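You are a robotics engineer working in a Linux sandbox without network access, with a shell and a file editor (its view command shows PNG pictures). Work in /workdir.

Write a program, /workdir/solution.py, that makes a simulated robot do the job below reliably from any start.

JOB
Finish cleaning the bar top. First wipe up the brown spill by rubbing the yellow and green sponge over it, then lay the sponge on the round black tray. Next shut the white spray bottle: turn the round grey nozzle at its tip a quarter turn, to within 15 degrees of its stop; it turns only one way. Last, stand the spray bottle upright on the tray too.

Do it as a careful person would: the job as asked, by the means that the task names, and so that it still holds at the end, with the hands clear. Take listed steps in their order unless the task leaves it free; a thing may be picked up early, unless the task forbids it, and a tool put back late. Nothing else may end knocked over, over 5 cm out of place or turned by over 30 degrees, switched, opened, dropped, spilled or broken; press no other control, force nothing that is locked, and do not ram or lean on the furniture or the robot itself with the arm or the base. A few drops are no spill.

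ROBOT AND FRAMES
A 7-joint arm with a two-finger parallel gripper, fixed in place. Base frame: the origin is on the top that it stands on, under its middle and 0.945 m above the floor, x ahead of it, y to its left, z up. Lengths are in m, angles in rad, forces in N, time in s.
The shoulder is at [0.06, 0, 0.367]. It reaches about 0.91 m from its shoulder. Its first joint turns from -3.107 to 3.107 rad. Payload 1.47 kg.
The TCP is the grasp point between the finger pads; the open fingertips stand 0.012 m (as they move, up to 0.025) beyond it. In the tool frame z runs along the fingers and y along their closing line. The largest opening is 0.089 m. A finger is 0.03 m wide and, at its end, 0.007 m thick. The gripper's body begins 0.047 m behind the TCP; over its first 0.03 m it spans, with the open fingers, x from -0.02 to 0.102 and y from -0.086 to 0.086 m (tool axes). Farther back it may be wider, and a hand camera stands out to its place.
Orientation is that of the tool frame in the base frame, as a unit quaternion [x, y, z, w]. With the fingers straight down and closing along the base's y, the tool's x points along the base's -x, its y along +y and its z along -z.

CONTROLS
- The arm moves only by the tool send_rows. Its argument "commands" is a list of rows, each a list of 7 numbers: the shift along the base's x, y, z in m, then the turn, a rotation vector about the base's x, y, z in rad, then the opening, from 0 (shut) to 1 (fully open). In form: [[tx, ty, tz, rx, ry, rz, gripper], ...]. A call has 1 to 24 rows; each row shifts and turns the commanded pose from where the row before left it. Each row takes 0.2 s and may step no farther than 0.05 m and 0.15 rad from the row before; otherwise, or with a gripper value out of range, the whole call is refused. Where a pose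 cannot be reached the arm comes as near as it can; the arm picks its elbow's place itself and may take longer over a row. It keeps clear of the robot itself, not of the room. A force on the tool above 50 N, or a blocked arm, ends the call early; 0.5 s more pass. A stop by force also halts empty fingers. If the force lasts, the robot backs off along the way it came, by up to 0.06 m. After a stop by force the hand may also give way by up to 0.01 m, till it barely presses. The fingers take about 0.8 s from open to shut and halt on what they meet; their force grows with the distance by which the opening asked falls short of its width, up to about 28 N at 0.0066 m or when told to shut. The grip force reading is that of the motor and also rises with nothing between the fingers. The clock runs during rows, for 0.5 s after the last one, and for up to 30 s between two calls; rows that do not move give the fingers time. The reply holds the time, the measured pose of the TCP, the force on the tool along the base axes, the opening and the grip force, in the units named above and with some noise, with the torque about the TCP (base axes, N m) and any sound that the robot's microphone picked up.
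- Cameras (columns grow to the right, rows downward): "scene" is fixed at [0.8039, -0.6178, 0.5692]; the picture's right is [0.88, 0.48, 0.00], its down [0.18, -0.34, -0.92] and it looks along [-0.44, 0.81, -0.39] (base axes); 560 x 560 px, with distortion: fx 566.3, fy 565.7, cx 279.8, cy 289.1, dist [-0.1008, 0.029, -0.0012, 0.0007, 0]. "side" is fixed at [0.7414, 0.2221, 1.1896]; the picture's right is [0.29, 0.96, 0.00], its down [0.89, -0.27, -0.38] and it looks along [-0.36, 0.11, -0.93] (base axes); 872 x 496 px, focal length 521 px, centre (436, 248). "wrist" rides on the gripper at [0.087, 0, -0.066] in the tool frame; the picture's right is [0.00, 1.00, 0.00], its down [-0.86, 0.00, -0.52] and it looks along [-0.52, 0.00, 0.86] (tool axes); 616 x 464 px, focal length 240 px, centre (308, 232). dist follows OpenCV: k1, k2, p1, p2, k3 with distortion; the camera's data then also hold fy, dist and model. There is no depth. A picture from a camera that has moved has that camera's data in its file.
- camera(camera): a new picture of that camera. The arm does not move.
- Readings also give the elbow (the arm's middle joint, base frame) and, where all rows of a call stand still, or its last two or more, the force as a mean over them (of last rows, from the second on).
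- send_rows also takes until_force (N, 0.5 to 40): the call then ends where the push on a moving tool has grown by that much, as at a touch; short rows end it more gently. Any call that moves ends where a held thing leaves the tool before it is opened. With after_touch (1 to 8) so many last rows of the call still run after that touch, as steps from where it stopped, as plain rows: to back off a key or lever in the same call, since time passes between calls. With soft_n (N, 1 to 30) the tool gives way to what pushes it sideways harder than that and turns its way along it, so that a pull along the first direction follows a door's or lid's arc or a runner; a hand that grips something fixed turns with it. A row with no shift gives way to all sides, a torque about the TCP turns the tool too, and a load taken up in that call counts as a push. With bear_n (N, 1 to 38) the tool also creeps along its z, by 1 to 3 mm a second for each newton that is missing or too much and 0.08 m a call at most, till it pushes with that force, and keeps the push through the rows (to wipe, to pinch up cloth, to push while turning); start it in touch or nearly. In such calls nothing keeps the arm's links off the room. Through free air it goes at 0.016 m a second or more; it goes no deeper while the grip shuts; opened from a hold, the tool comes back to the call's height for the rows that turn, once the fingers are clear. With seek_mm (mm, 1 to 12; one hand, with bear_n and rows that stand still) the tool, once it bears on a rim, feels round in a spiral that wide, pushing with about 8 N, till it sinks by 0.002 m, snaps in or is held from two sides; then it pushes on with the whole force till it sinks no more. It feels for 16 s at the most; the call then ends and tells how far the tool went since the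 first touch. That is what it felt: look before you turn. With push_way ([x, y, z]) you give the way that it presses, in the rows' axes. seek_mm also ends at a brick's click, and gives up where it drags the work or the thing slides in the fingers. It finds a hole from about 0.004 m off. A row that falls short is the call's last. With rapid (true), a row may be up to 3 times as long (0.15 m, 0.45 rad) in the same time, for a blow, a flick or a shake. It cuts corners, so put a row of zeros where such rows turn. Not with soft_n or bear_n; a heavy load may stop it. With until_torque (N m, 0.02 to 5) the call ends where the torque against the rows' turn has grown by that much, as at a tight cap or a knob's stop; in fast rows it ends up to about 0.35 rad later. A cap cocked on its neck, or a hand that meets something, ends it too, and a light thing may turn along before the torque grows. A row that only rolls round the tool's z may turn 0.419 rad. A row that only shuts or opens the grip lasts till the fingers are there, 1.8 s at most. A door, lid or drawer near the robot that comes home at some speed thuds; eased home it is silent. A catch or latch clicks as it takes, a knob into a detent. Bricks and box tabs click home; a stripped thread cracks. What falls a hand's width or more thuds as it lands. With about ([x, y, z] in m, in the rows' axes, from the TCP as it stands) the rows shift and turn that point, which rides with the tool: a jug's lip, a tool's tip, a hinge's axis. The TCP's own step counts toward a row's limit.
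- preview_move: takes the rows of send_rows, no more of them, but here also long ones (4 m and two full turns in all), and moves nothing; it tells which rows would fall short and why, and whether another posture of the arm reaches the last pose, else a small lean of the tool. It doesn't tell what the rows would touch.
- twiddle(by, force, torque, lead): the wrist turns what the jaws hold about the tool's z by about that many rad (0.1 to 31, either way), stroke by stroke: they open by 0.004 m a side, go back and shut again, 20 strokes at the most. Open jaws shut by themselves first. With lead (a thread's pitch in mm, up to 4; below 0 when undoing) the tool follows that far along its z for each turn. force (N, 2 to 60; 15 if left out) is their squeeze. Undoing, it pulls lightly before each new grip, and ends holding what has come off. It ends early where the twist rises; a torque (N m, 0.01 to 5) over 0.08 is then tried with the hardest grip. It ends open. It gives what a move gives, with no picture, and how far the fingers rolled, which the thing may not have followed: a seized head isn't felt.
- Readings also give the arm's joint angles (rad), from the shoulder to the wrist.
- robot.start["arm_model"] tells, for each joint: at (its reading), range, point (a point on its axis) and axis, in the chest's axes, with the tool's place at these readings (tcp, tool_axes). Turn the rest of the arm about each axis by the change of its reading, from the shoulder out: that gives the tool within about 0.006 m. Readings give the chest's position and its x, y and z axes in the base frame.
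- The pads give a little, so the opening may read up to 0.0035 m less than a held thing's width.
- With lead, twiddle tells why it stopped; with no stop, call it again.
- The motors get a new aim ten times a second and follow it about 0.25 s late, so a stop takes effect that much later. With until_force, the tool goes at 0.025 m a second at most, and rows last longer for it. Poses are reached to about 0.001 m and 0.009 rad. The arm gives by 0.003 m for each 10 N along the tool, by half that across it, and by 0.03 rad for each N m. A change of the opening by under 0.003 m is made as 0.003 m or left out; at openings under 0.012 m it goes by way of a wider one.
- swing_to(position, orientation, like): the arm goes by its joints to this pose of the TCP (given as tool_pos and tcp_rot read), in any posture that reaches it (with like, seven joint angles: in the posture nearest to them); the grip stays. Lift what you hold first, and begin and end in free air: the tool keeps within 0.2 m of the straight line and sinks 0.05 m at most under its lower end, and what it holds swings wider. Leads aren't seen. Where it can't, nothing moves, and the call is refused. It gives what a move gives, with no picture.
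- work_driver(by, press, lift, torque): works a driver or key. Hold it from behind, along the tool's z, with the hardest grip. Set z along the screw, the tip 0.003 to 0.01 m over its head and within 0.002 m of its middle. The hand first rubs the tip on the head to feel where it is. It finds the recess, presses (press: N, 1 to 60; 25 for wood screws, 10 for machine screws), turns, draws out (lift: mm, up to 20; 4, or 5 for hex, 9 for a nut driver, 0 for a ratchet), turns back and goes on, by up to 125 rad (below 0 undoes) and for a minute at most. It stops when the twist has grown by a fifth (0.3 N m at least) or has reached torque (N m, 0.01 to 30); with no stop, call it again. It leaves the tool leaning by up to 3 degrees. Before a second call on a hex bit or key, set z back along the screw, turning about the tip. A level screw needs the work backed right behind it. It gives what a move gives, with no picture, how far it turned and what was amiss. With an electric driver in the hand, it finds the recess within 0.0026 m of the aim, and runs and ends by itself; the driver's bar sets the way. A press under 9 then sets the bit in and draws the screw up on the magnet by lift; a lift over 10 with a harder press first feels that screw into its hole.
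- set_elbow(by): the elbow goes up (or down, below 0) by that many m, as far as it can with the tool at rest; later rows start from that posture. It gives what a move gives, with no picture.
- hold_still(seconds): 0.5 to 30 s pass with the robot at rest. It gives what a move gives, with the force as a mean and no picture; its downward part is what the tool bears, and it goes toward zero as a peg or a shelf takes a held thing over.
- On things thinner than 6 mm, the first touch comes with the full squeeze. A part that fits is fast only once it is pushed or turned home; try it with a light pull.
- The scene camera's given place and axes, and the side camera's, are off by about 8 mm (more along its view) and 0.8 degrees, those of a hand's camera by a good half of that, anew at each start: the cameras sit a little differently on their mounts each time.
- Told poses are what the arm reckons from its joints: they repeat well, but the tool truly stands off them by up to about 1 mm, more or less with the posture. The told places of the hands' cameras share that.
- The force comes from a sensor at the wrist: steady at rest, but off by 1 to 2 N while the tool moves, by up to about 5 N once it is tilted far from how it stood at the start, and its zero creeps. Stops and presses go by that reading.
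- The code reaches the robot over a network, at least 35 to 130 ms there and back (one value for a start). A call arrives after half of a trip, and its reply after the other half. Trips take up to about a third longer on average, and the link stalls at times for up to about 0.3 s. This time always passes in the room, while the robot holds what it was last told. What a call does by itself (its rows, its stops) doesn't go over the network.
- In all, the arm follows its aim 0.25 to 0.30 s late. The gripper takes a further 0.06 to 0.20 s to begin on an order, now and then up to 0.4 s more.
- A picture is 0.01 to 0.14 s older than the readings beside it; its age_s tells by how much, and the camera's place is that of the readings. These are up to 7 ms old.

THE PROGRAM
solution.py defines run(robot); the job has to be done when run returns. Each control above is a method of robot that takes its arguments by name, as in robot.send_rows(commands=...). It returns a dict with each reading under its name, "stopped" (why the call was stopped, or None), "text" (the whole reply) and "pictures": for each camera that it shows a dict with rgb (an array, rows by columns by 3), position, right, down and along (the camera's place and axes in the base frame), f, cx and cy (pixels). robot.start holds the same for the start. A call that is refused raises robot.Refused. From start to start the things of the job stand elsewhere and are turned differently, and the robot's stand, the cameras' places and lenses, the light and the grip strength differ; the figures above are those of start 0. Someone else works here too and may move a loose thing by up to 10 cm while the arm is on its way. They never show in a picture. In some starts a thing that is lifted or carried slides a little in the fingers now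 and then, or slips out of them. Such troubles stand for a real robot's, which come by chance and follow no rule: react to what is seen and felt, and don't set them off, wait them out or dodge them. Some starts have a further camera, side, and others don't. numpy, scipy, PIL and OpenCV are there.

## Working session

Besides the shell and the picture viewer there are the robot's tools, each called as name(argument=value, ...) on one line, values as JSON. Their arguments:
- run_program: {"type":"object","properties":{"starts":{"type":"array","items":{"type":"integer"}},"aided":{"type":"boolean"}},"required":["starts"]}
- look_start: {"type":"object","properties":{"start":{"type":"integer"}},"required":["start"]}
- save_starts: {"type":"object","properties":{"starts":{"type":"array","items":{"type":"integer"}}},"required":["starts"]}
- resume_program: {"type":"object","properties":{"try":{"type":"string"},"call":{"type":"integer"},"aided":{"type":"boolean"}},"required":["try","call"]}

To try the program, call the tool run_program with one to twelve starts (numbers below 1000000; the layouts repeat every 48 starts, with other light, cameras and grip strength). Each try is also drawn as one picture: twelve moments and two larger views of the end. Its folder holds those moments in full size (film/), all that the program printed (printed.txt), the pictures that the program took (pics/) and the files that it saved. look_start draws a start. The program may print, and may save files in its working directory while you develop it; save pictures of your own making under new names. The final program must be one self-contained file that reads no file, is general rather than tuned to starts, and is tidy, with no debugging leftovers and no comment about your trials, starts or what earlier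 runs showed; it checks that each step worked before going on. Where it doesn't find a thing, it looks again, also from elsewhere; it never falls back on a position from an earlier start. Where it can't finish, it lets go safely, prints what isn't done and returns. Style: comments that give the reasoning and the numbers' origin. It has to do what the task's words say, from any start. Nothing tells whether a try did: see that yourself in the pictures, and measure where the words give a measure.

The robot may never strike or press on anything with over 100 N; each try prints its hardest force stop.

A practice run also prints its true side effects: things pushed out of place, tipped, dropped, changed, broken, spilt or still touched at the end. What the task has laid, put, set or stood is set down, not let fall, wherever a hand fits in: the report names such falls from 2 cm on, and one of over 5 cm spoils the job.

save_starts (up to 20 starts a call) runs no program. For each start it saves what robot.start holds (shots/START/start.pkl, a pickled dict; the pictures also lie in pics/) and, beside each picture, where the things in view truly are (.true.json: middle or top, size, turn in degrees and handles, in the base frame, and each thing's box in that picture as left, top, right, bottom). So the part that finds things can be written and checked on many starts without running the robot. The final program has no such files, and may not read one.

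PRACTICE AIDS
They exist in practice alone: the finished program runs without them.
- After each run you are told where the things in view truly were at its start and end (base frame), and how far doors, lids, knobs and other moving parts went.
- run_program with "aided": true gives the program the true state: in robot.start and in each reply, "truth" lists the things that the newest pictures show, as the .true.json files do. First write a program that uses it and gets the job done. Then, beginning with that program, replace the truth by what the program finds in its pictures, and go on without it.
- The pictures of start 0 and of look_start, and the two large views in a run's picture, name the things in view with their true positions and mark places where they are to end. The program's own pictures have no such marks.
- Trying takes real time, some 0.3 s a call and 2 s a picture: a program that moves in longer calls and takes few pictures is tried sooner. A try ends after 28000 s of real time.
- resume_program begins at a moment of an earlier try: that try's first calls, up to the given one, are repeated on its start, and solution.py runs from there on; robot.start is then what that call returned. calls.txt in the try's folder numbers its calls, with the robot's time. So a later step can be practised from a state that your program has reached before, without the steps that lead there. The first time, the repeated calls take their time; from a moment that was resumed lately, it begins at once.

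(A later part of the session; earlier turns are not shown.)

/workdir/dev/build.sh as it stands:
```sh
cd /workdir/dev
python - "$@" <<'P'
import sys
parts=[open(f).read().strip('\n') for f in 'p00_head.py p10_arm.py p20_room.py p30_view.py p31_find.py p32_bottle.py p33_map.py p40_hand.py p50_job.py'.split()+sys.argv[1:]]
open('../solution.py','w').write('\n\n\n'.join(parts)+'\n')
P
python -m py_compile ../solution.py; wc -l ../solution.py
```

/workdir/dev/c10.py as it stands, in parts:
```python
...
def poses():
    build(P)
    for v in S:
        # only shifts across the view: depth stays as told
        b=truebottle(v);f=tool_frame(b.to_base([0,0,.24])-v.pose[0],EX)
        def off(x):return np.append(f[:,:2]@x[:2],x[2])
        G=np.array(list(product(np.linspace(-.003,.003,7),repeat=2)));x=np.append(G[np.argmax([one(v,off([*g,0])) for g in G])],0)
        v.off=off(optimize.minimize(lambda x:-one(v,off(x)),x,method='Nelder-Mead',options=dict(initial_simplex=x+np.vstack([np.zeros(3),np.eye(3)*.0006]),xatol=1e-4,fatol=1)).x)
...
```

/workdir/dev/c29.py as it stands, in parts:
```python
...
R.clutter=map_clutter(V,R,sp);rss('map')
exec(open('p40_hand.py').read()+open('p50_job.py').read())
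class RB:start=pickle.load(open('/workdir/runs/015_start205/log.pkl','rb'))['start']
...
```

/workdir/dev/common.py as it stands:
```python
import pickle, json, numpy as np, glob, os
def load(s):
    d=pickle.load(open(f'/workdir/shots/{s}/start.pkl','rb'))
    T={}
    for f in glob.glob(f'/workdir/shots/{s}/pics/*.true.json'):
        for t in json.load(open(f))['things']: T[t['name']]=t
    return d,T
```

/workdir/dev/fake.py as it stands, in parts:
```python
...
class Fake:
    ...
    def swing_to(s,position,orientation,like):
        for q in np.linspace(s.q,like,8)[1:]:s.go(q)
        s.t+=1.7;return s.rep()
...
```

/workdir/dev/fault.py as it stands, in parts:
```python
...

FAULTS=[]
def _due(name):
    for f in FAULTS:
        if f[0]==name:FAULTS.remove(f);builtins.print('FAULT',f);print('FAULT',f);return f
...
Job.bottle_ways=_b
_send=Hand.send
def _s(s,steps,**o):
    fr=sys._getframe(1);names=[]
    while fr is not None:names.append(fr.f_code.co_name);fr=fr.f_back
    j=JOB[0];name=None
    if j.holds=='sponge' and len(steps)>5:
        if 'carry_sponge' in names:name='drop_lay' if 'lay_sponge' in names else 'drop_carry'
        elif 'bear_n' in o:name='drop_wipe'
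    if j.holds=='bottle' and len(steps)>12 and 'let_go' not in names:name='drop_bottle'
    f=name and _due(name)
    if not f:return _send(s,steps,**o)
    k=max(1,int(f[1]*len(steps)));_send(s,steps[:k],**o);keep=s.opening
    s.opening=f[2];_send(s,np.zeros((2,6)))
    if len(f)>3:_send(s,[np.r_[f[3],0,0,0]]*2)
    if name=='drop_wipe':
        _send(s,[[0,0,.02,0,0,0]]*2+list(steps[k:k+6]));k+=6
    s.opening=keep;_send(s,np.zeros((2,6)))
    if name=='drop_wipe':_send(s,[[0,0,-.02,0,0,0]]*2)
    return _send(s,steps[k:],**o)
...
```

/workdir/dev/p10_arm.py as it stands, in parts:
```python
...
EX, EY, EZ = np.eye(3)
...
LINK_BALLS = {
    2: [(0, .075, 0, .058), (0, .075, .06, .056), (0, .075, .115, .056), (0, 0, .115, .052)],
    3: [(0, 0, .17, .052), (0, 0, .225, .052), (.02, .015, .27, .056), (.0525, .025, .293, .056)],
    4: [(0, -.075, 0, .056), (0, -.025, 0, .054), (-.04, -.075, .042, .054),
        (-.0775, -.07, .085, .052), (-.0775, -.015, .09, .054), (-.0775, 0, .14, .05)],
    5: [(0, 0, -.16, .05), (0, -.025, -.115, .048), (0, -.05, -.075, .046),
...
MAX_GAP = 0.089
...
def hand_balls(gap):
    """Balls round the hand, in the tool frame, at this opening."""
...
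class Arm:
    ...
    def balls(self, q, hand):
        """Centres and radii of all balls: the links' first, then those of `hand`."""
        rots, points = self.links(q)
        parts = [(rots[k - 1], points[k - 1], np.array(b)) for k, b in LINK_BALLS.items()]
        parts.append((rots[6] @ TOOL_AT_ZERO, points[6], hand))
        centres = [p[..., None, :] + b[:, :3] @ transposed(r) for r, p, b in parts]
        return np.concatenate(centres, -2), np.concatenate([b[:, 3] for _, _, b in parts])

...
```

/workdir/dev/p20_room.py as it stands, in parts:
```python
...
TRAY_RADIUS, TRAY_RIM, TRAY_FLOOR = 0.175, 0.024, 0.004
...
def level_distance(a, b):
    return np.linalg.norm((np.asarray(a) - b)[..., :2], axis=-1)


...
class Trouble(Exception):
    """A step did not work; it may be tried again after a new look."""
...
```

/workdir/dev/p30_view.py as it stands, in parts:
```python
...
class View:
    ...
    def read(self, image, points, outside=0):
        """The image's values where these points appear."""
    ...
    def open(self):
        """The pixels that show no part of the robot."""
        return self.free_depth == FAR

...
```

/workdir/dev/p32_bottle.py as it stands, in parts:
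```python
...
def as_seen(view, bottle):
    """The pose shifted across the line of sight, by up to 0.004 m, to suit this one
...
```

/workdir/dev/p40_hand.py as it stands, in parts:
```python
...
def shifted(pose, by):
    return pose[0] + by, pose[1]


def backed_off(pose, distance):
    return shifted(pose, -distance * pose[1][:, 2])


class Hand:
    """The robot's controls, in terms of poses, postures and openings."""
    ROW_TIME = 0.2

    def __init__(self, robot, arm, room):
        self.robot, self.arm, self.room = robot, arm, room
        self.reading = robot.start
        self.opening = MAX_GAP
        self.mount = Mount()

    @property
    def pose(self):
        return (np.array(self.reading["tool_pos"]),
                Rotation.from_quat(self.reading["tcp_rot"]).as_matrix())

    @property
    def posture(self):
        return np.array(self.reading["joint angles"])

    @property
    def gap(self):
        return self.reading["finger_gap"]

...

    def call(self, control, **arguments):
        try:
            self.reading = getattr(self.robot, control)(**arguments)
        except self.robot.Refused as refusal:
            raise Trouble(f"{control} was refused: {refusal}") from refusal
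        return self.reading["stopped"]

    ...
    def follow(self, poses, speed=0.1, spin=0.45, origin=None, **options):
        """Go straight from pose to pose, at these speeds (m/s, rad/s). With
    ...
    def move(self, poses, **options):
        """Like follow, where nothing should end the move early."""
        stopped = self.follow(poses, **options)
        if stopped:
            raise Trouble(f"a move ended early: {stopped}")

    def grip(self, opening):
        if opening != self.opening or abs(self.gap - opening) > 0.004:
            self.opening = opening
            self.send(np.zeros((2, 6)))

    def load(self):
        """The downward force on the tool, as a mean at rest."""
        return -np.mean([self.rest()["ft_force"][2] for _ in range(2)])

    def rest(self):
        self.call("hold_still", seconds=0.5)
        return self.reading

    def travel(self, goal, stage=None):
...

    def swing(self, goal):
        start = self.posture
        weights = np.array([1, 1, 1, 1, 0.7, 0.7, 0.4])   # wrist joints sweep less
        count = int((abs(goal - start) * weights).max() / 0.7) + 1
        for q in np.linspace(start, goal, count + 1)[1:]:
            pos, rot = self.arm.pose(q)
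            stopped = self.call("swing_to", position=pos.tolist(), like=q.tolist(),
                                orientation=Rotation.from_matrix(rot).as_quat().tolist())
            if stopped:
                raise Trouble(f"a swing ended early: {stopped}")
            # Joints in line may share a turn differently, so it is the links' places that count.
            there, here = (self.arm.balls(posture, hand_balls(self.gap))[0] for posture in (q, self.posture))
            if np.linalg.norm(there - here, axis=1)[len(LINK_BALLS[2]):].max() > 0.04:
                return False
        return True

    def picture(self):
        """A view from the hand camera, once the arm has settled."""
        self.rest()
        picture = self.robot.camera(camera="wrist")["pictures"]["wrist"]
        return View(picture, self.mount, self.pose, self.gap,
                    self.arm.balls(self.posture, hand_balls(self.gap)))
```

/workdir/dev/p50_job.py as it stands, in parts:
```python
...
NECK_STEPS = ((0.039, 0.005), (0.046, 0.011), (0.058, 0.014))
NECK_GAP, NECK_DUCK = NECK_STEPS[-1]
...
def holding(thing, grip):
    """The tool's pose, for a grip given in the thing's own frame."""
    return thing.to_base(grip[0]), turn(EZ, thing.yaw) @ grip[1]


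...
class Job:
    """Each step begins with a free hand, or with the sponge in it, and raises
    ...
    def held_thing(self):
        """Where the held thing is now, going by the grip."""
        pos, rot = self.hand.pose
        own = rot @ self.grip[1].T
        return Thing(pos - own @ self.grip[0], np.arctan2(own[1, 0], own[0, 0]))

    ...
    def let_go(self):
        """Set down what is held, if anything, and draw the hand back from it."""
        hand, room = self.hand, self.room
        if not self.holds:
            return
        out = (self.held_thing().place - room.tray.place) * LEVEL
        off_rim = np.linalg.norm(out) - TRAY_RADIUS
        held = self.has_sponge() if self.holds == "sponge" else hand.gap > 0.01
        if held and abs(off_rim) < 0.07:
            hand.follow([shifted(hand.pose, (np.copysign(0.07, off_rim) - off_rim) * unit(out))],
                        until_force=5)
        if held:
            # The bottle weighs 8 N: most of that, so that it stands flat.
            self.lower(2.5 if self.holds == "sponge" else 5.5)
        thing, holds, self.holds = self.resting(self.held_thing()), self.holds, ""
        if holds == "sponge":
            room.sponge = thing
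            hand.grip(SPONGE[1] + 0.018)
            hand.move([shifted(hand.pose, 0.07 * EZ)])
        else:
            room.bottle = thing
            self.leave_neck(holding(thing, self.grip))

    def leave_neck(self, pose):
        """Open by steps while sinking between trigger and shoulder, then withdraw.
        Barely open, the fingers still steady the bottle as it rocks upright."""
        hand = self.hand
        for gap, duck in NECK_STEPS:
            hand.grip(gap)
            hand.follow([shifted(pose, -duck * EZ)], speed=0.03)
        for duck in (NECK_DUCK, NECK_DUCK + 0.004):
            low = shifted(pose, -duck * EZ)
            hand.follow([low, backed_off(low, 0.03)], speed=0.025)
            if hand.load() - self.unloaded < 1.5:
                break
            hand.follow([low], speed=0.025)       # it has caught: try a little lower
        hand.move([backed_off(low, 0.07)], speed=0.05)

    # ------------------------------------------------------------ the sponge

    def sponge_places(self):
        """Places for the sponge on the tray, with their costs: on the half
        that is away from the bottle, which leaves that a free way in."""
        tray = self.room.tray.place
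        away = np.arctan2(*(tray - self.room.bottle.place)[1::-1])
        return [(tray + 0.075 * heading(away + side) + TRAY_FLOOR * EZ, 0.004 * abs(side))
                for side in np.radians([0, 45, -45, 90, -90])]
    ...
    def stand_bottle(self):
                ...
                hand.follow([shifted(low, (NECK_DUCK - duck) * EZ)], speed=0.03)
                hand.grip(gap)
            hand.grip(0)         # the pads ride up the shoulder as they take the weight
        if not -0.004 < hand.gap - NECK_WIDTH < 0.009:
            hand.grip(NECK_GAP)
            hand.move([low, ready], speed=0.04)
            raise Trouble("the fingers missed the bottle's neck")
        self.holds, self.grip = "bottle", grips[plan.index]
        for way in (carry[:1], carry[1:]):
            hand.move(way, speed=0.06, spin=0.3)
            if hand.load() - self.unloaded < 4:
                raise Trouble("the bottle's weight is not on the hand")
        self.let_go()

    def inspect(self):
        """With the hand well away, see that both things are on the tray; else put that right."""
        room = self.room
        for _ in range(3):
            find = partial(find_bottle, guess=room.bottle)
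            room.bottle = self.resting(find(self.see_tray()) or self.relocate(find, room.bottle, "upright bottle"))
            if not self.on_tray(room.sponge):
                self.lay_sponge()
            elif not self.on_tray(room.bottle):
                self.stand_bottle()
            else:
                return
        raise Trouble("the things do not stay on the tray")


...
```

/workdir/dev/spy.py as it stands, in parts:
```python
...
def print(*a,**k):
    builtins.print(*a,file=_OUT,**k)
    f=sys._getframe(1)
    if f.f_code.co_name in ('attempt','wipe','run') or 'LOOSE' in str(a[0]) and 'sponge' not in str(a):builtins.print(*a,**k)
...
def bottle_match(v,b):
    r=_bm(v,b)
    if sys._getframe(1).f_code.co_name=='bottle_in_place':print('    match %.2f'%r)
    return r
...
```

```bash
cd /workdir/dev; cp p50_job.py p50_bak21.py; cp p40_hand.py p40_bak21.py; python - <<'E'
s=open('p40_hand.py').read()
old=s[s.index('    def swing(self, goal):'):s.index('    def picture(self):')]
new='''    def swing_to(self, posture):
        pos, rot = self.arm.pose(posture)
        return self.call("swing_to", position=pos.tolist(), like=posture.tolist(),
                         orientation=Rotation.from_matrix(rot).as_quat().tolist())

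    def swing(self, goal):
        """Move the joints linearly; tells whether the arm kept to that."""
        start = self.posture
        weights = np.array([1, 1, 1, 1, 0.7, 0.7, 0.4])   # wrist joints sweep less
        count = int((abs(goal - start) * weights).max() / 0.7) + 1
        for q in np.linspace(start, goal, count + 1)[1:]:
            before, force = self.posture, self.force
            # The reading changes by up to 5 N with the tool's tilt; more is a touch.
            if self.swing_to(q) or np.linalg.norm(self.force) > np.linalg.norm(force) + 6.5:
                self.swing_to(before)
                raise Trouble("the hand has met something on its way")
            # Joints in line may share a turn differently, so it is the links' places that count.
            there, here = (self.arm.balls(posture, hand_balls(self.gap))[0] for posture in (q, self.posture))
            if np.linalg.norm(there - here, axis=1)[len(LINK_BALLS[2]):].max() > 0.04:
                return False
        return True

'''
s=s.replace(old,new)
s=s.replace('''    def call(self, control''','''    @property
    def force(self):
        return np.array(self.reading["ft_force"])

    def call(self, control''')
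s=s.replace('''        return -np.mean([self.rest()["ft_force"][2] for _ in range(2)])

    def rest(self):
        self.call("hold_still", seconds=0.5)
        return self.reading
''','''        self.rest(1.0)
        return -self.force[2]

    def rest(self, seconds=0.5):
        self.call("hold_still", seconds=seconds)
''')
open('p40_hand.py','w').write(s)

s=open('p50_job.py').read()
old=s[s.index('        for way in (carry[:1], carry[1:]):'):s.index('    def inspect(self):')]
new='''        self.carry_bottle(carry)
        hand.picture()
        self.let_go()

    def carry_bottle(self, poses):
        """Go in short legs, so that a bottle that slips is not dragged along. By
        the tray's rim, the hand rises by as much as the bottle has slid down."""
        hand, slid = self.hand, 0.0
        for pose in poses:
            by_rim = abs(level_distance(pose[0], self.room.tray.place) - TRAY_RADIUS) < 0.08
            if by_rim and pose is not poses[0]:
                before, slid = slid, self.slide()
                if slid > before:
                    hand.move([shifted(hand.pose, (slid - before) * EZ)], speed=0.06)
            hand.move([shifted(pose, slid * EZ)], speed=0.06, spin=0.3)
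            if -hand.force[2] - self.unloaded < 4 and hand.load() - self.unloaded < 4:
                raise Trouble("the bottle's weight is not on the hand")

    def slide(self):
        """How far the bottle has slid in the fingers: 0.03 m at most, to its head."""
        view, here = self.hand.picture(), self.held_thing()
        return max(np.arange(0, 0.031, 0.003), key=lambda by: bottle_match(
            [view], as_seen(view, here._replace(place=here.place - by * EZ))))

'''
s=s.replace(old,new)
old=s[s.index('    def leave_neck(self, pose):'):s.index('    # ------------------------------------------------------------ the sponge')]
new='''    def leave_neck(self, pose):
        """Open by steps while sinking between trigger and shoulder, then withdraw.
        Barely open, the fingers still steady the bottle as it rocks upright."""
        hand = self.hand
        askew = hand.gap > NECK_STEPS[0][0]       # it has slipped, and its head is in the fingers
        for gap, duck in NECK_STEPS:
            hand.grip(min(hand.gap + 0.008, MAX_GAP) if askew and gap < hand.gap + 0.008 else gap)
            askew = False if hand.gap < gap else askew
            hand.follow([shifted(pose, -duck * EZ)], speed=0.025, until_force=8)
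        for duck in (NECK_DUCK, NECK_DUCK + 0.004):
            low = shifted(pose, -duck * EZ)
            hand.follow([low, backed_off(low, 0.03)], speed=0.025)
            if hand.load() - self.unloaded < 1.5:
                break
            hand.follow([low], speed=0.025)       # it has caught: try a little lower
        hand.move([backed_off(low, 0.07)], speed=0.05)

'''
open('p50_job.py','w').write(s)
E
grep -n "\.rest()\|\.load()" p50_job.py p40_hand.py
```

```text
p50_job.py:267:        hanging = hand.load()
p50_job.py:271:            if not stopped or hanging - hand.load() > 0.4 * touch:
p50_job.py:307:            if hand.load() - self.unloaded < 1.5:
p50_job.py:687:        self.unloaded = hand.load()
p50_job.py:713:            if -hand.force[2] - self.unloaded < 4 and hand.load() - self.unloaded < 4:
p40_hand.py:137:        self.rest()
```

```bash
cd /workdir/dev; python - <<'E'
s=open('p50_job.py').read()
old=s[s.index('        else:\n            room.bottle = thing\n'):s.index('    # ------------------------------------------------------------ the sponge')]
new='''        elif held:
            room.bottle = thing
            self.leave_neck(holding(thing, self.grip))
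        else:
            room.bottle = thing
            hand.move([backed_off(hand.pose, 0.07)], speed=0.05)

    def leave_neck(self, pose):
        """Open by steps while sinking between trigger and shoulder, then withdraw.
        Barely open, the fingers still steady the bottle as it rocks upright."""
        hand = self.hand
        loose = min(hand.gap + 0.006, MAX_GAP)    # wider than the steps if it has slipped askew
        for gap, duck in NECK_STEPS:
            hand.grip(max(gap, loose))
            hand.follow([shifted(pose, -duck * EZ)], speed=0.025, until_force=8)
        for duck in (NECK_DUCK, NECK_DUCK + 0.004):
            hand.follow([shifted(pose, -duck * EZ)], speed=0.025, until_force=8)
            low = hand.pose
            hand.follow([backed_off(low, 0.03)], speed=0.025)
            if hand.load() - self.unloaded < 1.5:
                break
            hand.follow([low], speed=0.025)       # it has caught: try a little lower
        hand.move([backed_off(low, 0.07)], speed=0.05)

'''
s=s.replace(old,new)
open('p50_job.py','w').write(s)
s=open('mkfault.py').read()
old=s[s.index("    if j.holds=='bottle' and len(steps)>12"):s.index("    f=name and _due(name)")]
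new='''    if j.holds=='bottle' and 'carry_bottle' in names:
        LEG[0]+=1
        for f in FAULTS:
            if f[0] in ('slide','loose') and f[1]==LEG[0]:
                FAULTS.remove(f);builtins.print('FAULT',f);print('FAULT',f);keep=s.opening;z=s.pose[0][2]
                if f[0]=='slide':
                    _send(s,[[0,0,-.005,0,0,0]]*14,until_force=6);s.opening=.036;_send(s,np.zeros((2,6)))
                    _send(s,[[0,0,f[2]/4,0,0,0]]*4);s.opening=keep;_send(s,np.zeros((2,6)))
                    _send(s,[[0,0,(z-s.pose[0][2])/4,0,0,0]]*4)
                else:
                    s.opening=f[2];_send(s,np.zeros((3,6)));s.opening=keep;_send(s,np.zeros((2,6)))
                break
'''
s=s.replace(old,new).replace("FAULTS=[]\n","FAULTS=[];LEG=[0]\n")
s=s.replace("_send=Hand.send","""_sl=Job.slide
def _slide(s):
    r=_sl(s);print('    slide',r,'true',TRUTH.get('spray bottle',{}).get('centre'),s.held_thing().place);return r
Job.slide=_slide
_send=Hand.send""")
open('mkfault.py','w').write(s)
E
python mkfault.py "{1002:[('neck',.04,-.04,.3),('slide',3,.026)],1013:[('loose',4,.06)],1011:[('slide',2,.012),('slide',4,.014)],1017:[('tray2',.05,.06,0)],1003:[('loose',3,.036)],1004:[('loose',3,.085)]}"; sh build.sh spy.py fault.py
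```

```text
2153 ../solution.py
```

run_program(starts=[1002,1013,1011,1017,1003,1004], aided=true)

```text
start 1002: the program ran to its end; ended at 645 s after 414 calls; force stops 0; side effects: spray tipped; spray was dropped, not set down; picture: runs/021_start1002/film.png
truly, at the start (base frame, m): sponge middle [0.631, 0.615, 0.016]; round tray middle [0.636, 0.212, 0.012], turned -135.0 degrees; spray bottle nozzle middle [0.186, 0.327, 0.259], turned to 90.0 degrees (shut 0.0, open 90.0); spray bottle middle [0.234, 0.34, 0.135], turned 16.0 degrees; spray bottle trigger middle [0.198, 0.33, 0.225], turned to -0.0 degrees (shut 0.0, open 20.0)
truly, at the end (base frame, m): sponge middle [0.66, 0.28, 0.02]; round tray middle [0.636, 0.212, 0.012], turned -135.0 degrees; spray bottle nozzle middle [0.388, 0.015, 0.024], turned to 21.2 degrees (shut 0.0, open 90.0); spray bottle middle [0.393, 0.148, 0.027], turned 19.0 degrees
truly, parts that move: spray bottle nozzle turns from 0 (shut) to 90 (open) degrees: 90 at the start, 0.6 to 90 on the way, 21.2 at the end; spray bottle trigger turns from 0 (shut) to 20 (open) degrees: -0 at the start, -0 to -0 on the way, -0 at the end; ring pull turns from 0 (shut) to 85 (open) degrees: -0 at the start, -0 to -0 on the way, -0 at the end; scored flap turns from 0 (shut) to 80 (open) degrees: 0 at the start, 0 to 0 on the way, 0 at the end
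FAULT ('neck', 0.04, -0.04, 0.3)
stand_bottle: the bottle has been moved
      TRUTH LOOSE spray bottle [0.235, 0.335, 0.136] -> [0.394, 0.148, 0.027] 93
stand_bottle: the arm does not take the planned posture
      TRUTH LOOSE coaster [0.403, 0.113, 0.003] -> [0.436, 0.087, 0.003] 0
      TRUTH LOOSE sugar dish [0.293, -0.011, 0.014] -> [0.284, -0.033, 0.014] 0
stand_bottle: the bottle is not to be seen
stand_bottle: the bottle is not to be seen
stand_bottle: the bottle is not to be seen
Not done: standing the bottle on the tray; making sure that sponge and bottle are on the tray
END rss 547 peak 595

start 1013: the program ran to its end; ended at 784 s after 484 calls; force stops 0; side effects: spray tipped; picture: runs/021_start1013/film.png
truly, at the start (base frame, m): sponge middle [0.274, 0.052, 0.016]; round tray middle [0.6, 0.3, 0.012], turned 0.0 degrees; spray bottle nozzle middle [0.824, -0.084, 0.259], turned to 90.0 degrees (shut 0.0, open 90.0); spray bottle middle [0.812, -0.036, 0.135], turned 104.0 degrees; twist-off cap middle [0.295, 0.385, 0.226], turned 30.0 degrees; ring pull middle [0.367, 0.292, 0.097], turned to -0.0 degrees (shut 0.0, open 85.0); scored flap middle [0.388, 0.3, 0.095], turned to 0.0 degrees (shut 0.0, open 80.0); lemon-lime soda can middle [0.375, 0.295, 0.05], turned 20.0 degrees; pour spout middle [0.282, 0.54, 0.301], turned 24.0 degrees
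truly, at the end (base frame, m): sponge middle [0.56, 0.363, 0.02]; round tray middle [0.6, 0.3, 0.012], turned 0.0 degrees; spray bottle nozzle middle [1.041, 0.085, 0.024], turned to 2.9 degrees (shut 0.0, open 90.0); spray bottle middle [0.908, 0.082, 0.027], turned 113.0 degrees; pour spout middle [0.282, 0.54, 0.301], turned 24.0 degrees; twist-off cap middle [0.295, 0.385, 0.226], turned 30.0 degrees; pour spout middle [0.18, 0.49, 0.307], turned 24.0 degrees; ice cube middle [0.651, 0.563, 0.221], turned 7.0 degrees; ice cube middle [0.624, 0.549, 0.194], turned -2.0 degrees; ice cube middle [0.653, 0.546, 0.194], turned -6.0 degrees; ice cube middle [0.643, 0.576, 0.195], turned -6.0 degrees; peach chunk middle [0.646, 0.529, 0.169], turned 15.0 degrees; peach slice middle [0.646, 0.585, 0.168], turned 3.0 degrees; ice cube middle [0.629, 0.573, 0.148], turned 32.0 degrees
truly, parts that move: spray bottle nozzle turns from 0 (shut) to 90 (open) degrees: 90 at the start, 0.7 to 90 on the way, 2.9 at the end; ring pull turns from 0 (shut) to 85 (open) degrees: -0 at the start, -0 to -0 on the way, -0 at the end; scored flap turns from 0 (shut) to 80 (open) degrees: 0 at the start, 0 to 0 on the way, 0 at the end; spray bottle trigger turns from 0 (shut) to 20 (open) degrees: -0 at the start, -0 to -0 on the way, -0 at the end; top bar drawer unit drawer slides from 0 (shut) to 475 (open) mm: 0 at the start, 0 to 0 on the way, 0 at the end; second bar drawer unit drawer slides from 0 (shut) to 475 (open) mm: 0 at the start, 0 to 0 on the way, 0 at the end
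FAULT ('loose', 4, 0.06)
stand_bottle: the bottle's weight is not on the hand
      TRUTH LOOSE spray bottle [0.751, 0.04, 0.141] -> [0.756, 0.05, 0.141] 15
      TRUTH LOOSE spray bottle [0.759, 0.05, 0.141] -> [0.773, 0.046, 0.139] 15
      TRUTH LOOSE spray bottle [0.773, 0.046, 0.139] -> [0.908, 0.082, 0.027] 91
      TRUTH LOOSE sugar dish [1.0, 0.215, 0.014] -> [1.018, 0.241, 0.014] 0
stand_bottle: the bottle is not to be seen
stand_bottle: the bottle is not to be seen
stand_bottle: the bottle is not to be seen
stand_bottle: the bottle is not to be seen
Not done: standing the bottle on the tray; making sure that sponge and bottle are on the tray
END rss 532 peak 601

start 1011: the program ran to its end; ended at 326 s after 210 calls; force stops 0; side effects: none; picture: runs/021_start1011/film.png
truly, at the start (base frame, m): sponge middle [0.807, 0.02, 0.016]; round tray middle [0.5, -0.3, 0.012], turned -180.0 degrees; spray bottle nozzle middle [0.317, 0.109, 0.259], turned to 90.0 degrees (shut 0.0, open 90.0); spray bottle middle [0.346, 0.069, 0.135], turned -54.0 degrees; spray bottle trigger middle [0.324, 0.099, 0.225], turned to -0.0 degrees (shut 0.0, open 20.0)
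truly, at the end (base frame, m): sponge middle [0.524, -0.368, 0.02]; round tray middle [0.5, -0.3, 0.012], turned 180.0 degrees; spray bottle nozzle middle [0.405, -0.241, 0.263], turned to 0.3 degrees (shut 0.0, open 90.0); spray bottle middle [0.452, -0.256, 0.139], turned -17.0 degrees; spray bottle trigger middle [0.417, -0.245, 0.229], turned to -0.0 degrees (shut 0.0, open 20.0); ice cube middle [0.449, -0.563, 0.221], turned -173.0 degrees; ice cube middle [0.447, -0.546, 0.194], turned 174.0 degrees; ice cube middle [0.476, -0.549, 0.194], turned 178.0 degrees; ice cube middle [0.457, -0.576, 0.195], turned 174.0 degrees
truly, parts that move: spray bottle nozzle turns from 0 (shut) to 90 (open) degrees: 90 at the start, 0 to 90 on the way, 0.3 at the end; spray bottle trigger turns from 0 (shut) to 20 (open) degrees: -0 at the start, -0 to -0 on the way, -0 at the end; scored flap turns from 0 (shut) to 80 (open) degrees: 0 at the start, 0 to 0 on the way, 0 at the end; ring pull turns from 0 (shut) to 85 (open) degrees: -0 at the start, -0 to -0 on the way, -0 at the end; second bar drawer unit drawer slides from 0 (shut) to 475 (open) mm: 0 at the start, 0 to 0 on the way, 0 at the end
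stand_bottle: the arm does not take the planned posture
FAULT ('slide', 2, 0.012)
FAULT ('slide', 4, 0.014)
      TRUTH LOOSE spray bottle [0.434, -0.265, 0.139] -> [0.448, -0.255, 0.139] 1
The spill is wiped up, the nozzle is shut, and sponge and bottle are on the tray.
END rss 503 peak 533

start 1017: the program ran to its end; ended at 340 s after 209 calls; force stops 0; side effects: none; picture: runs/021_start1017/film.png
truly, at the start (base frame, m): sponge middle [0.182, -0.067, 0.016]; round tray middle [0.566, -0.141, 0.012], turned -45.0 degrees; spray bottle nozzle middle [0.586, -0.592, 0.259], turned to 90.0 degrees (shut 0.0, open 90.0); spray bottle middle [0.601, -0.545, 0.135], turned 72.0 degrees
truly, at the end (base frame, m): sponge middle [0.551, -0.044, 0.02]; round tray middle [0.566, -0.141, 0.012], turned -45.0 degrees; spray bottle nozzle middle [0.584, -0.212, 0.263], turned to 2.0 degrees (shut 0.0, open 90.0); spray bottle middle [0.595, -0.164, 0.139], turned 77.0 degrees; spray bottle trigger middle [0.586, -0.2, 0.229], turned to -0.0 degrees (shut 0.0, open 20.0); twist-off cap middle [0.41, 0.134, 0.226], turned -15.0 degrees; pour spout middle [0.511, 0.253, 0.301], turned -21.0 degrees; ice cube middle [0.758, 0.018, 0.194], turned -47.0 degrees; ice cube middle [0.788, 0.008, 0.221], turned -38.0 degrees; ice cube middle [0.777, -0.005, 0.194], turned -51.0 degrees; scored flap middle [0.415, 0.008, 0.095], turned to 0.0 degrees (shut 0.0, open 80.0); ring pull middle [0.395, 0.018, 0.097], turned to -0.0 degrees (shut 0.0, open 85.0); ice cube middle [0.791, 0.023, 0.195], turned -51.0 degrees; pour spout middle [0.403, 0.29, 0.307], turned -21.0 degrees; peach slice middle [0.8, 0.028, 0.168], turned -42.0 degrees;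 lemon-lime soda can middle [0.403, 0.014, 0.05], turned -25.0 degrees
truly, parts that move: spray bottle nozzle turns from 0 (shut) to 90 (open) degrees: 90 at the start, 1.9 to 90 on the way, 2 at the end; spray bottle trigger turns from 0 (shut) to 20 (open) degrees: -0 at the start, -0 to -0 on the way, -0 at the end; scored flap turns from 0 (shut) to 80 (open) degrees: 0 at the start, 0 to 0 on the way, 0 at the end; ring pull turns from 0 (shut) to 85 (open) degrees: -0 at the start, -0 to -0 on the way, -0 at the end; top bar drawer unit drawer slides from 0 (shut) to 475 (open) mm: 0 at the start, 0 to 0 on the way, 0 at the end; second bar drawer unit drawer slides from 0 (shut) to 475 (open) mm: 0 at the start, 0 to 0 on the way, 0 at the end
FAULT ('tray2', 0.05, 0.06, 0)
      TRUTH LOOSE spray bottle [0.616, -0.144, 0.151] -> [0.618, -0.152, 0.141] 3
      TRUTH LOOSE spray bottle [0.618, -0.155, 0.14] -> [0.598, -0.159, 0.14] 2
The spill is wiped up, the nozzle is shut, and sponge and bottle are on the tray.
END rss 453 peak 482

start 1003: the program ran to its end; ended at 766 s after 483 calls; force stops 0; side effects: spray tipped; spray is still touched; picture: runs/021_start1003/film.png
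truly, at the start (base frame, m): sponge middle [0.574, 0.618, 0.016]; round tray middle [0.636, 0.212, 0.012], turned -135.0 degrees; spray bottle nozzle middle [0.196, 0.274, 0.259], turned to 90.0 degrees (shut 0.0, open 90.0); spray bottle middle [0.197, 0.225, 0.135], turned -89.0 degrees; spray bottle trigger middle [0.197, 0.262, 0.225], turned to -0.0 degrees (shut 0.0, open 20.0)
truly, at the end (base frame, m): sponge middle [0.707, 0.204, 0.02]; round tray middle [0.636, 0.212, 0.012], turned -135.0 degrees; spray bottle nozzle middle [0.129, 0.081, 0.115], turned to 0.0 degrees (shut 0.0, open 90.0); spray bottle middle [0.251, 0.111, 0.069], turned -57.0 degrees
truly, parts that move: spray bottle nozzle turns from 0 (shut) to 90 (open) degrees: 90 at the start, -0 to 90 on the way, 0 at the end; spray bottle trigger turns from 0 (shut) to 20 (open) degrees: -0 at the start, -0 to -0 on the way, -0 at the end; ring pull turns from 0 (shut) to 85 (open) degrees: -0 at the start, -0 to -0 on the way, -0 at the end; scored flap turns from 0 (shut) to 80 (open) degrees: 0 at the start, 0 to 0 on the way, 0 at the end; top bar drawer unit drawer slides from 0 (shut) to 475 (open) mm: 0 at the start, 0 to 0 on the way, 0 at the end
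FAULT ('loose', 3, 0.036)
stand_bottle: the bottle's weight is not on the hand
      TRUTH LOOSE spray bottle [0.31, 0.212, 0.141] -> [0.299, 0.209, 0.14] 18
      TRUTH LOOSE spray bottle [0.296, 0.208, 0.14] -> [0.234, 0.107, 0.072] 71
stand_bottle: the arm does not take the planned posture
stand_bottle: the bottle is not to be seen
stand_bottle: the bottle is not to be seen
stand_bottle: the bottle is not to be seen
Not done: standing the bottle on the tray; making sure that sponge and bottle are on the tray
END rss 510 peak 602

start 1004: the program ran to its end; ended at 695 s after 451 calls; force stops 0; side effects: spray tipped; spare glass was pushed out of place; spray was dropped, not set down; picture: runs/021_start1004/film.png
truly, at the start (base frame, m): sponge middle [0.62, 0.605, 0.016]; round tray middle [0.636, 0.212, 0.012], turned -135.0 degrees; spray bottle nozzle middle [0.248, 0.191, 0.259], turned to 90.0 degrees (shut 0.0, open 90.0); spray bottle middle [0.295, 0.178, 0.135], turned -15.0 degrees; spray bottle trigger middle [0.26, 0.188, 0.225], turned to -0.0 degrees (shut 0.0, open 20.0)
truly, at the end (base frame, m): sponge middle [0.705, 0.219, 0.02]; round tray middle [0.636, 0.212, 0.012], turned -135.0 degrees; spray bottle nozzle middle [0.213, -0.088, 0.04], turned to 8.8 degrees (shut 0.0, open 90.0); spray bottle middle [0.341, -0.05, 0.034], turned -52.0 degrees; paper straw middle [0.322, -0.423, 0.108], turned -71.0 degrees; paper straw middle [0.313, -0.425, 0.108], turned -82.0 degrees; paper straw middle [0.33, -0.419, 0.108], turned -59.0 degrees; paper straw middle [0.304, -0.424, 0.108], turned -95.0 degrees; paper straw middle [0.339, -0.408, 0.108], turned -30.0 degrees; paper straw middle [0.292, -0.418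, 0.108], turned -129.0 degrees
truly, parts that move: spray bottle nozzle turns from 0 (shut) to 90 (open) degrees: 90 at the start, 0 to 90 on the way, 8.8 at the end; spray bottle trigger turns from 0 (shut) to 20 (open) degrees: -0 at the start, -0 to -0 on the way, -0 at the end; scored flap turns from 0 (shut) to 80 (open) degrees: 0 at the start, 0 to 0 on the way, 0 at the end; ring pull turns from 0 (shut) to 85 (open) degrees: -0 at the start, -0 to -0 on the way, -0 at the end; top bar drawer unit drawer slides from 0 (shut) to 475 (open) mm: 0 at the start, 0 to 0 on the way, 0 at the end; second bar drawer unit drawer slides from 0 (shut) to 475 (open) mm: 0 at the start, 0 to 0 on the way, 0 at the end
FAULT ('loose', 3, 0.085)
stand_bottle: the bottle's weight is not on the hand
      TRUTH LOOSE spray bottle [0.344, 0.195, 0.139] -> [0.346, 0.218, 0.139] 11
      TRUTH LOOSE spray bottle [0.346, 0.218, 0.139] -> [0.347, 0.256, 0.134] 25
      TRUTH LOOSE spray bottle [0.347, 0.256, 0.134] -> [0.357, 0.33, 0.242] 10
      TRUTH LOOSE spray bottle [0.357, 0.33, 0.242] -> [0.376, 0.338, 0.418] 7
      TRUTH LOOSE spray bottle [0.376, 0.338, 0.418] -> [0.364, 0.348, 0.418] 14
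      TRUTH LOOSE spray bottle [0.365, 0.347, 0.418] -> [0.355, -0.033, 0.045] 91
      TRUTH LOOSE spray bottle [0.355, -0.033, 0.045] -> [0.341, -0.05, 0.034] 88
      TRUTH LOOSE plain tall glass [0.484, -0.039, 0.113] -> [0.482, -0.074, 0.113] 0
      TRUTH LOOSE sugar dish [0.293, -0.011, 0.014] -> [0.256, -0.015, 0.014] 0
stand_bottle: swing_to was refused: it found no way there; nothing moved
stand_bottle: the bottle is not to be seen
stand_bottle: the bottle is not to be seen
stand_bottle: the bottle is not to be seen
Not done: standing the bottle on the tray; making sure that sponge and bottle are on the tray
END rss 540 peak 576
```

```bash
cd /workdir; for n in 1002; do d=runs/021_start$n; echo $d; awk '/FAULT/{f=1} f{print; n++} n>34{exit}' $d/spy.txt | cut -c1-200; done; for n in 1003; do d=runs/021_start$n; echo $d; awk '/FAULT/{f=1} f{print; n++} n>36{exit}' $d/spy.txt | cut -c1-200; done
```

```text
runs/021_start1002
FAULT ('neck', 0.04, -0.04, 0.3)
    plan stand_bottle 1848 (976, 0.053, array([-1.534, -1.165,  2.83 ,  1.144, -0.417,  2.157,  2.556])) 3.5s
140 stand_bottle<attempt send_rows t 220.5 [0.2742, 0.2272, 0.3266] F [-0.2, 0.0, -0.6] M [0.05, 0.03, -0.03] gap 0.0577 0.0   
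141 stand_bottle<attempt swing_to t 222.7 [0.3918, 0.1537, 0.3471] F [0.1, 0.0, -0.7] M [0.02, 0.04, 0.0] gap 0.0577 0.0 dq 0.009  
142 stand_bottle<attempt swing_to t 224.6 [0.4232, 0.2058, 0.4197] F [0.2, 0.0, -0.8] M [-0.03, 0.01, 0.0] gap 0.0577 0.1 dq 0.001  
143 stand_bottle<attempt swing_to t 226.6 [0.3754, 0.3428, 0.3779] F [0.0, 0.2, -0.1] M [-0.02, 0.0, 0.0] gap 0.0577 0.0 dq 0.017  
144 stand_bottle<attempt swing_to t 228.5 [0.2702, 0.3853, 0.2129] F [1.0, 1.1, 0.2] M [-0.1, 0.0, -0.03] gap 0.0577 0.0 dq 0.025  
145 stand_bottle<attempt swing_to t 229.5 [0.2515, 0.3776, 0.1874] F [0.2, 1.4, 0.8] M [-0.13, 0.01, -0.13] gap 0.0577 0.3 dq 0.015  
146 stand_bottle<attempt send_rows t 230.3 [0.2519, 0.3767, 0.1873] F [-0.4, 0.6, -0.2] M [-0.09, -0.01, -0.08] gap 0.0581 0.2   
147 bottle_in_place<stand_bottle<attempt hold_still t 231.4 [0.2517, 0.3768, 0.1872] F [0.0, 0.8, -0.3] M [-0.07, -0.02, -0.06] gap 0.0577 0.2   
148 bottle_in_place<stand_bottle<attempt PIC 31 rss 458 peak 483
    match 0.08
    find_bottle None
stand_bottle: the bottle has been moved
    plan look_from 192 (190, 0.055, array([-1.858, -0.503,  2.225,  0.942,  0.332,  2.183,  1.808])) 0.7s
      TRUTH LOOSE spray bottle [0.235, 0.335, 0.136] -> [0.394, 0.148, 0.027] 93
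149 look_from<overview<map_room swing_to t 236.8 [0.3975, 0.3177, 0.515] F [0.1, -0.1, -0.9] M [-0.03, 0.06, -0.01] gap 0.0577 0.2 dq 0.005  ['heard: thud']
151 look_from<overview<map_room PIC 32 rss 454 peak 483
    plan look_from 192 (10, 0.055, array([-1.517, -0.794,  2.466,  0.907,  0.052,  2.005,  0.686])) 0.5s
152 look_from<overview<map_room swing_to t 240.6 [0.2759, 0.4843, 0.3763] F [0.3, 0.2, -0.3] M [-0.04, 0.04, -0.03] gap 0.0577 0.0 dq 0.003  
154 look_from<overview<map_room PIC 33 rss 454 peak 483
    find_bottle None
    plan look_from 192 (161, 0.055, array([-1.764, -0.704,  2.22 ,  0.925, -0.015,  1.534,  0.686])) 0.4s
155 look_from<overview<map_room swing_to t 246.3 [0.5436, 0.4096, 0.4933] F [0.3, 0.0, -0.6] M [-0.03, 0.0, -0.01] gap 0.0577 0.0 dq 0.007  
157 look_from<overview<map_room PIC 34 rss 454 peak 483
    plan look_from 192 (182, 0.055, array([-2.322, -0.56 ,  2.035,  1.078,  0.801,  1.596,  0.062])) 0.2s
158 look_from<overview<map_room swing_to t 249.4 [0.6609, 0.1565, 0.5143] F [0.0, 0.0, -0.8] M [0.03, -0.01, 0.0] gap 0.0577 0.1 dq 0.006  
160 look_from<overview<map_room PIC 35 rss 454 peak 483
    find_sponge (array([0.661, 0.28 , 0.004]), 57.4, 'flat')
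    plan look_from 192 (182, 0.055, array([-2.029, -0.393,  1.77 ,  1.396,  0.678,  1.486,  0.062])) 0.3s
161 look_from<overview<see_tray swing_to t 261.2 [0.6213, 0.0895, 0.5143] F [0.1, 0.0, -0.3] M [0.01, -0.02, -0.01] gap 0.0577 0.1 dq 0.003  
163 look_from<overview<see_tray PIC 36 rss 501 peak 547
    plan look_from 192 (160, 0.055, array([-1.515, -0.524,  1.735,  1.333,  0.347,  1.406, -0.561])) 0.3s
164 look_from<overview<see_tray swing_to t 264.2 [0.554, 0.3025, 0.5144] F [0.3, 0.0, -0.8] M [0.0, 0.01, 0.0] gap 0.0577 0.0 dq 0.003  
166 look_from<overview<see_tray PIC 37 rss 501 peak 547
runs/021_start1003
FAULT ('loose', 3, 0.036)
      TRUTH moved spray bottle [0.246, 0.226, 0.179] -> [0.26, 0.209, 0.153] 15
152 carry_bottle<stand_bottle<attempt send_rows t 248.1 [0.2563, 0.2261, 0.2351] F [2.3, -0.6, -7.0] M [0.28, -0.02, -0.21] gap 0.036 1.9   
153 carry_bottle<stand_bottle<attempt send_rows t 249.5 [0.256, 0.2261, 0.2354] F [2.5, -0.7, -0.9] M [0.27, -0.02, -0.23] gap 0.0356 25.6   
      TRUTH moved spray bottle [0.26, 0.209, 0.153] -> [0.31, 0.211, 0.152] 15
154 carry_bottle<stand_bottle<attempt send_rows t 251.2 [0.3019, 0.2274, 0.2349] F [2.4, -1.1, -1.5] M [0.25, 0.07, -0.31] gap 0.0356 25.3   
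155 carry_bottle<stand_bottle<attempt hold_still t 252.8 [0.3018, 0.2278, 0.2357] F [2.7, -0.7, -1.0] M [0.28, 0.04, -0.33] gap 0.0356 25.3   
stand_bottle: the bottle's weight is not on the hand
      TRUTH moved spray bottle [0.31, 0.211, 0.153] -> [0.31, 0.211, 0.141] 15
157 lower<let_go<attempt send_rows t 256.6 [0.3016, 0.2274, 0.2232] F [2.8, -1.2, 0.9] M [0.11, -0.05, -0.32] gap 0.0356 25.5  stopped in row 9: the force on the tool changed by as much as was aske 
159 lower<let_go<attempt send_rows t 259.2 [0.3017, 0.2271, 0.2232] F [2.8, -1.2, 1.2] M [0.11, -0.05, -0.32] gap 0.0356 25.5  stopped in row 3: the force on the tool changed by as much as was aske 
161 lower<let_go<attempt send_rows t 262.0 [0.3023, 0.2275, 0.2231] F [2.9, -1.2, 1.0] M [0.09, -0.02, -0.33] gap 0.0356 25.3  stopped in row 3: the force on the tool changed by as much as was aske 
163 leave_neck<let_go<attempt send_rows t 264.7 [0.3018, 0.2273, 0.2228] F [3.1, -1.2, -1.0] M [0.1, -0.04, -0.32] gap 0.0412 0.0   
      TRUTH LOOSE spray bottle [0.31, 0.212, 0.141] -> [0.299, 0.209, 0.14] 18
164 leave_neck<let_go<attempt send_rows t 266.7 [0.3016, 0.2278, 0.2001] F [3.2, -1.5, 0.1] M [0.0, -0.12, -0.29] gap 0.042 1.6  stopped in row 7: the force on the tool changed by as much as was aske 
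165 leave_neck<let_go<attempt send_rows t 267.9 [0.3015, 0.2278, 0.2014] F [2.6, -1.0, 1.2] M [0.08, -0.07, -0.27] gap 0.0456 0.1   
166 leave_neck<let_go<attempt send_rows t 269.1 [0.3016, 0.2272, 0.1974] F [2.6, -1.3, 2.3] M [0.03, -0.07, -0.31] gap 0.046 0.4  stopped in row 3: the force on the tool changed by as much as was aske
      TRUTH LOOSE spray bottle [0.296, 0.208, 0.14] -> [0.234, 0.107, 0.072] 71
167 leave_neck<let_go<attempt send_rows t 270.2 [0.3015, 0.2273, 0.1974] F [2.8, -0.8, 0.9] M [0.08, -0.06, -0.34] gap 0.058 0.0   
168 leave_neck<let_go<attempt send_rows t 271.6 [0.301, 0.2284, 0.1797] F [2.7, -0.7, 0.9] M [0.08, -0.07, -0.32] gap 0.058 0.1   
169 leave_neck<let_go<attempt send_rows t 272.4 [0.3011, 0.2284, 0.1798] F [2.6, -0.8, 0.9] M [0.08, -0.07, -0.32] gap 0.058 0.0   
170 leave_neck<let_go<attempt send_rows t 274.4 [0.3267, 0.2425, 0.1836] F [2.6, -0.6, 0.9] M [0.07, -0.07, -0.3] gap 0.058 0.1   
172 leave_neck<let_go<attempt send_rows t 277.5 [0.361, 0.2644, 0.1869] F [2.6, -0.8, 0.6] M [0.06, -0.03, -0.33] gap 0.058 0.1   
    plan look_from 192 (95, 0.055, array([-1.847, -0.993,  1.538,  1.199,  0.81 ,  2.356,  2.182])) 0.7s
173 look_from<overview<map_room swing_to t 279.7 [0.4335, 0.2424, 0.4003] F [1.2, -0.1, 0.5] M [0.02, 0.12, -0.05] gap 0.058 0.1 dq 0.001  
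175 look_from<overview<map_room PIC 32 rss 454 peak 483
    plan look_from 192 (54, 0.055, array([-1.506, -1.39 ,  1.1  ,  0.99 ,  0.942,  2.478,  1.932])) 0.7s
176 look_from<overview<map_room swing_to t 282.9 [0.3278, 0.3809, 0.3899] F [1.2, -0.2, -0.1] M [0.01, 0.14, -0.12] gap 0.058 0.0 dq 0.004  
178 look_from<overview<map_room PIC 33 rss 454 peak 483
    find_bottle None
    plan look_from 192 (108, 0.055, array([-1.516, -1.462,  1.299,  0.945,  0.597,  1.686,  1.309])) 0.2s
179 look_from<overview<map_room swing_to t 287.8 [0.504, 0.438, 0.394] F [0.8, -0.4, -0.4] M [-0.01, 0.01, -0.03] gap 0.058 0.0 dq 0.002  
181 look_from<overview<map_room PIC 34 rss 454 peak 483
    plan look_from 192 (170, 0.055, array([-1.691, -0.981,  1.165,  1.445,  0.953,  1.641,  1.184])) 0.3s
182 look_from<overview<map_room swing_to t 290.7 [0.5867, 0.1694, 0.5151] F [-0.2, -0.2, -0.2] M [0.02, -0.04, 0.02] gap 0.058 0.1 dq 0.012  
184 look_from<overview<map_room PIC 35 rss 454 peak 483
    find_sponge (array([0.705, 0.204, 0.004]), 24.4, 'flat')
```

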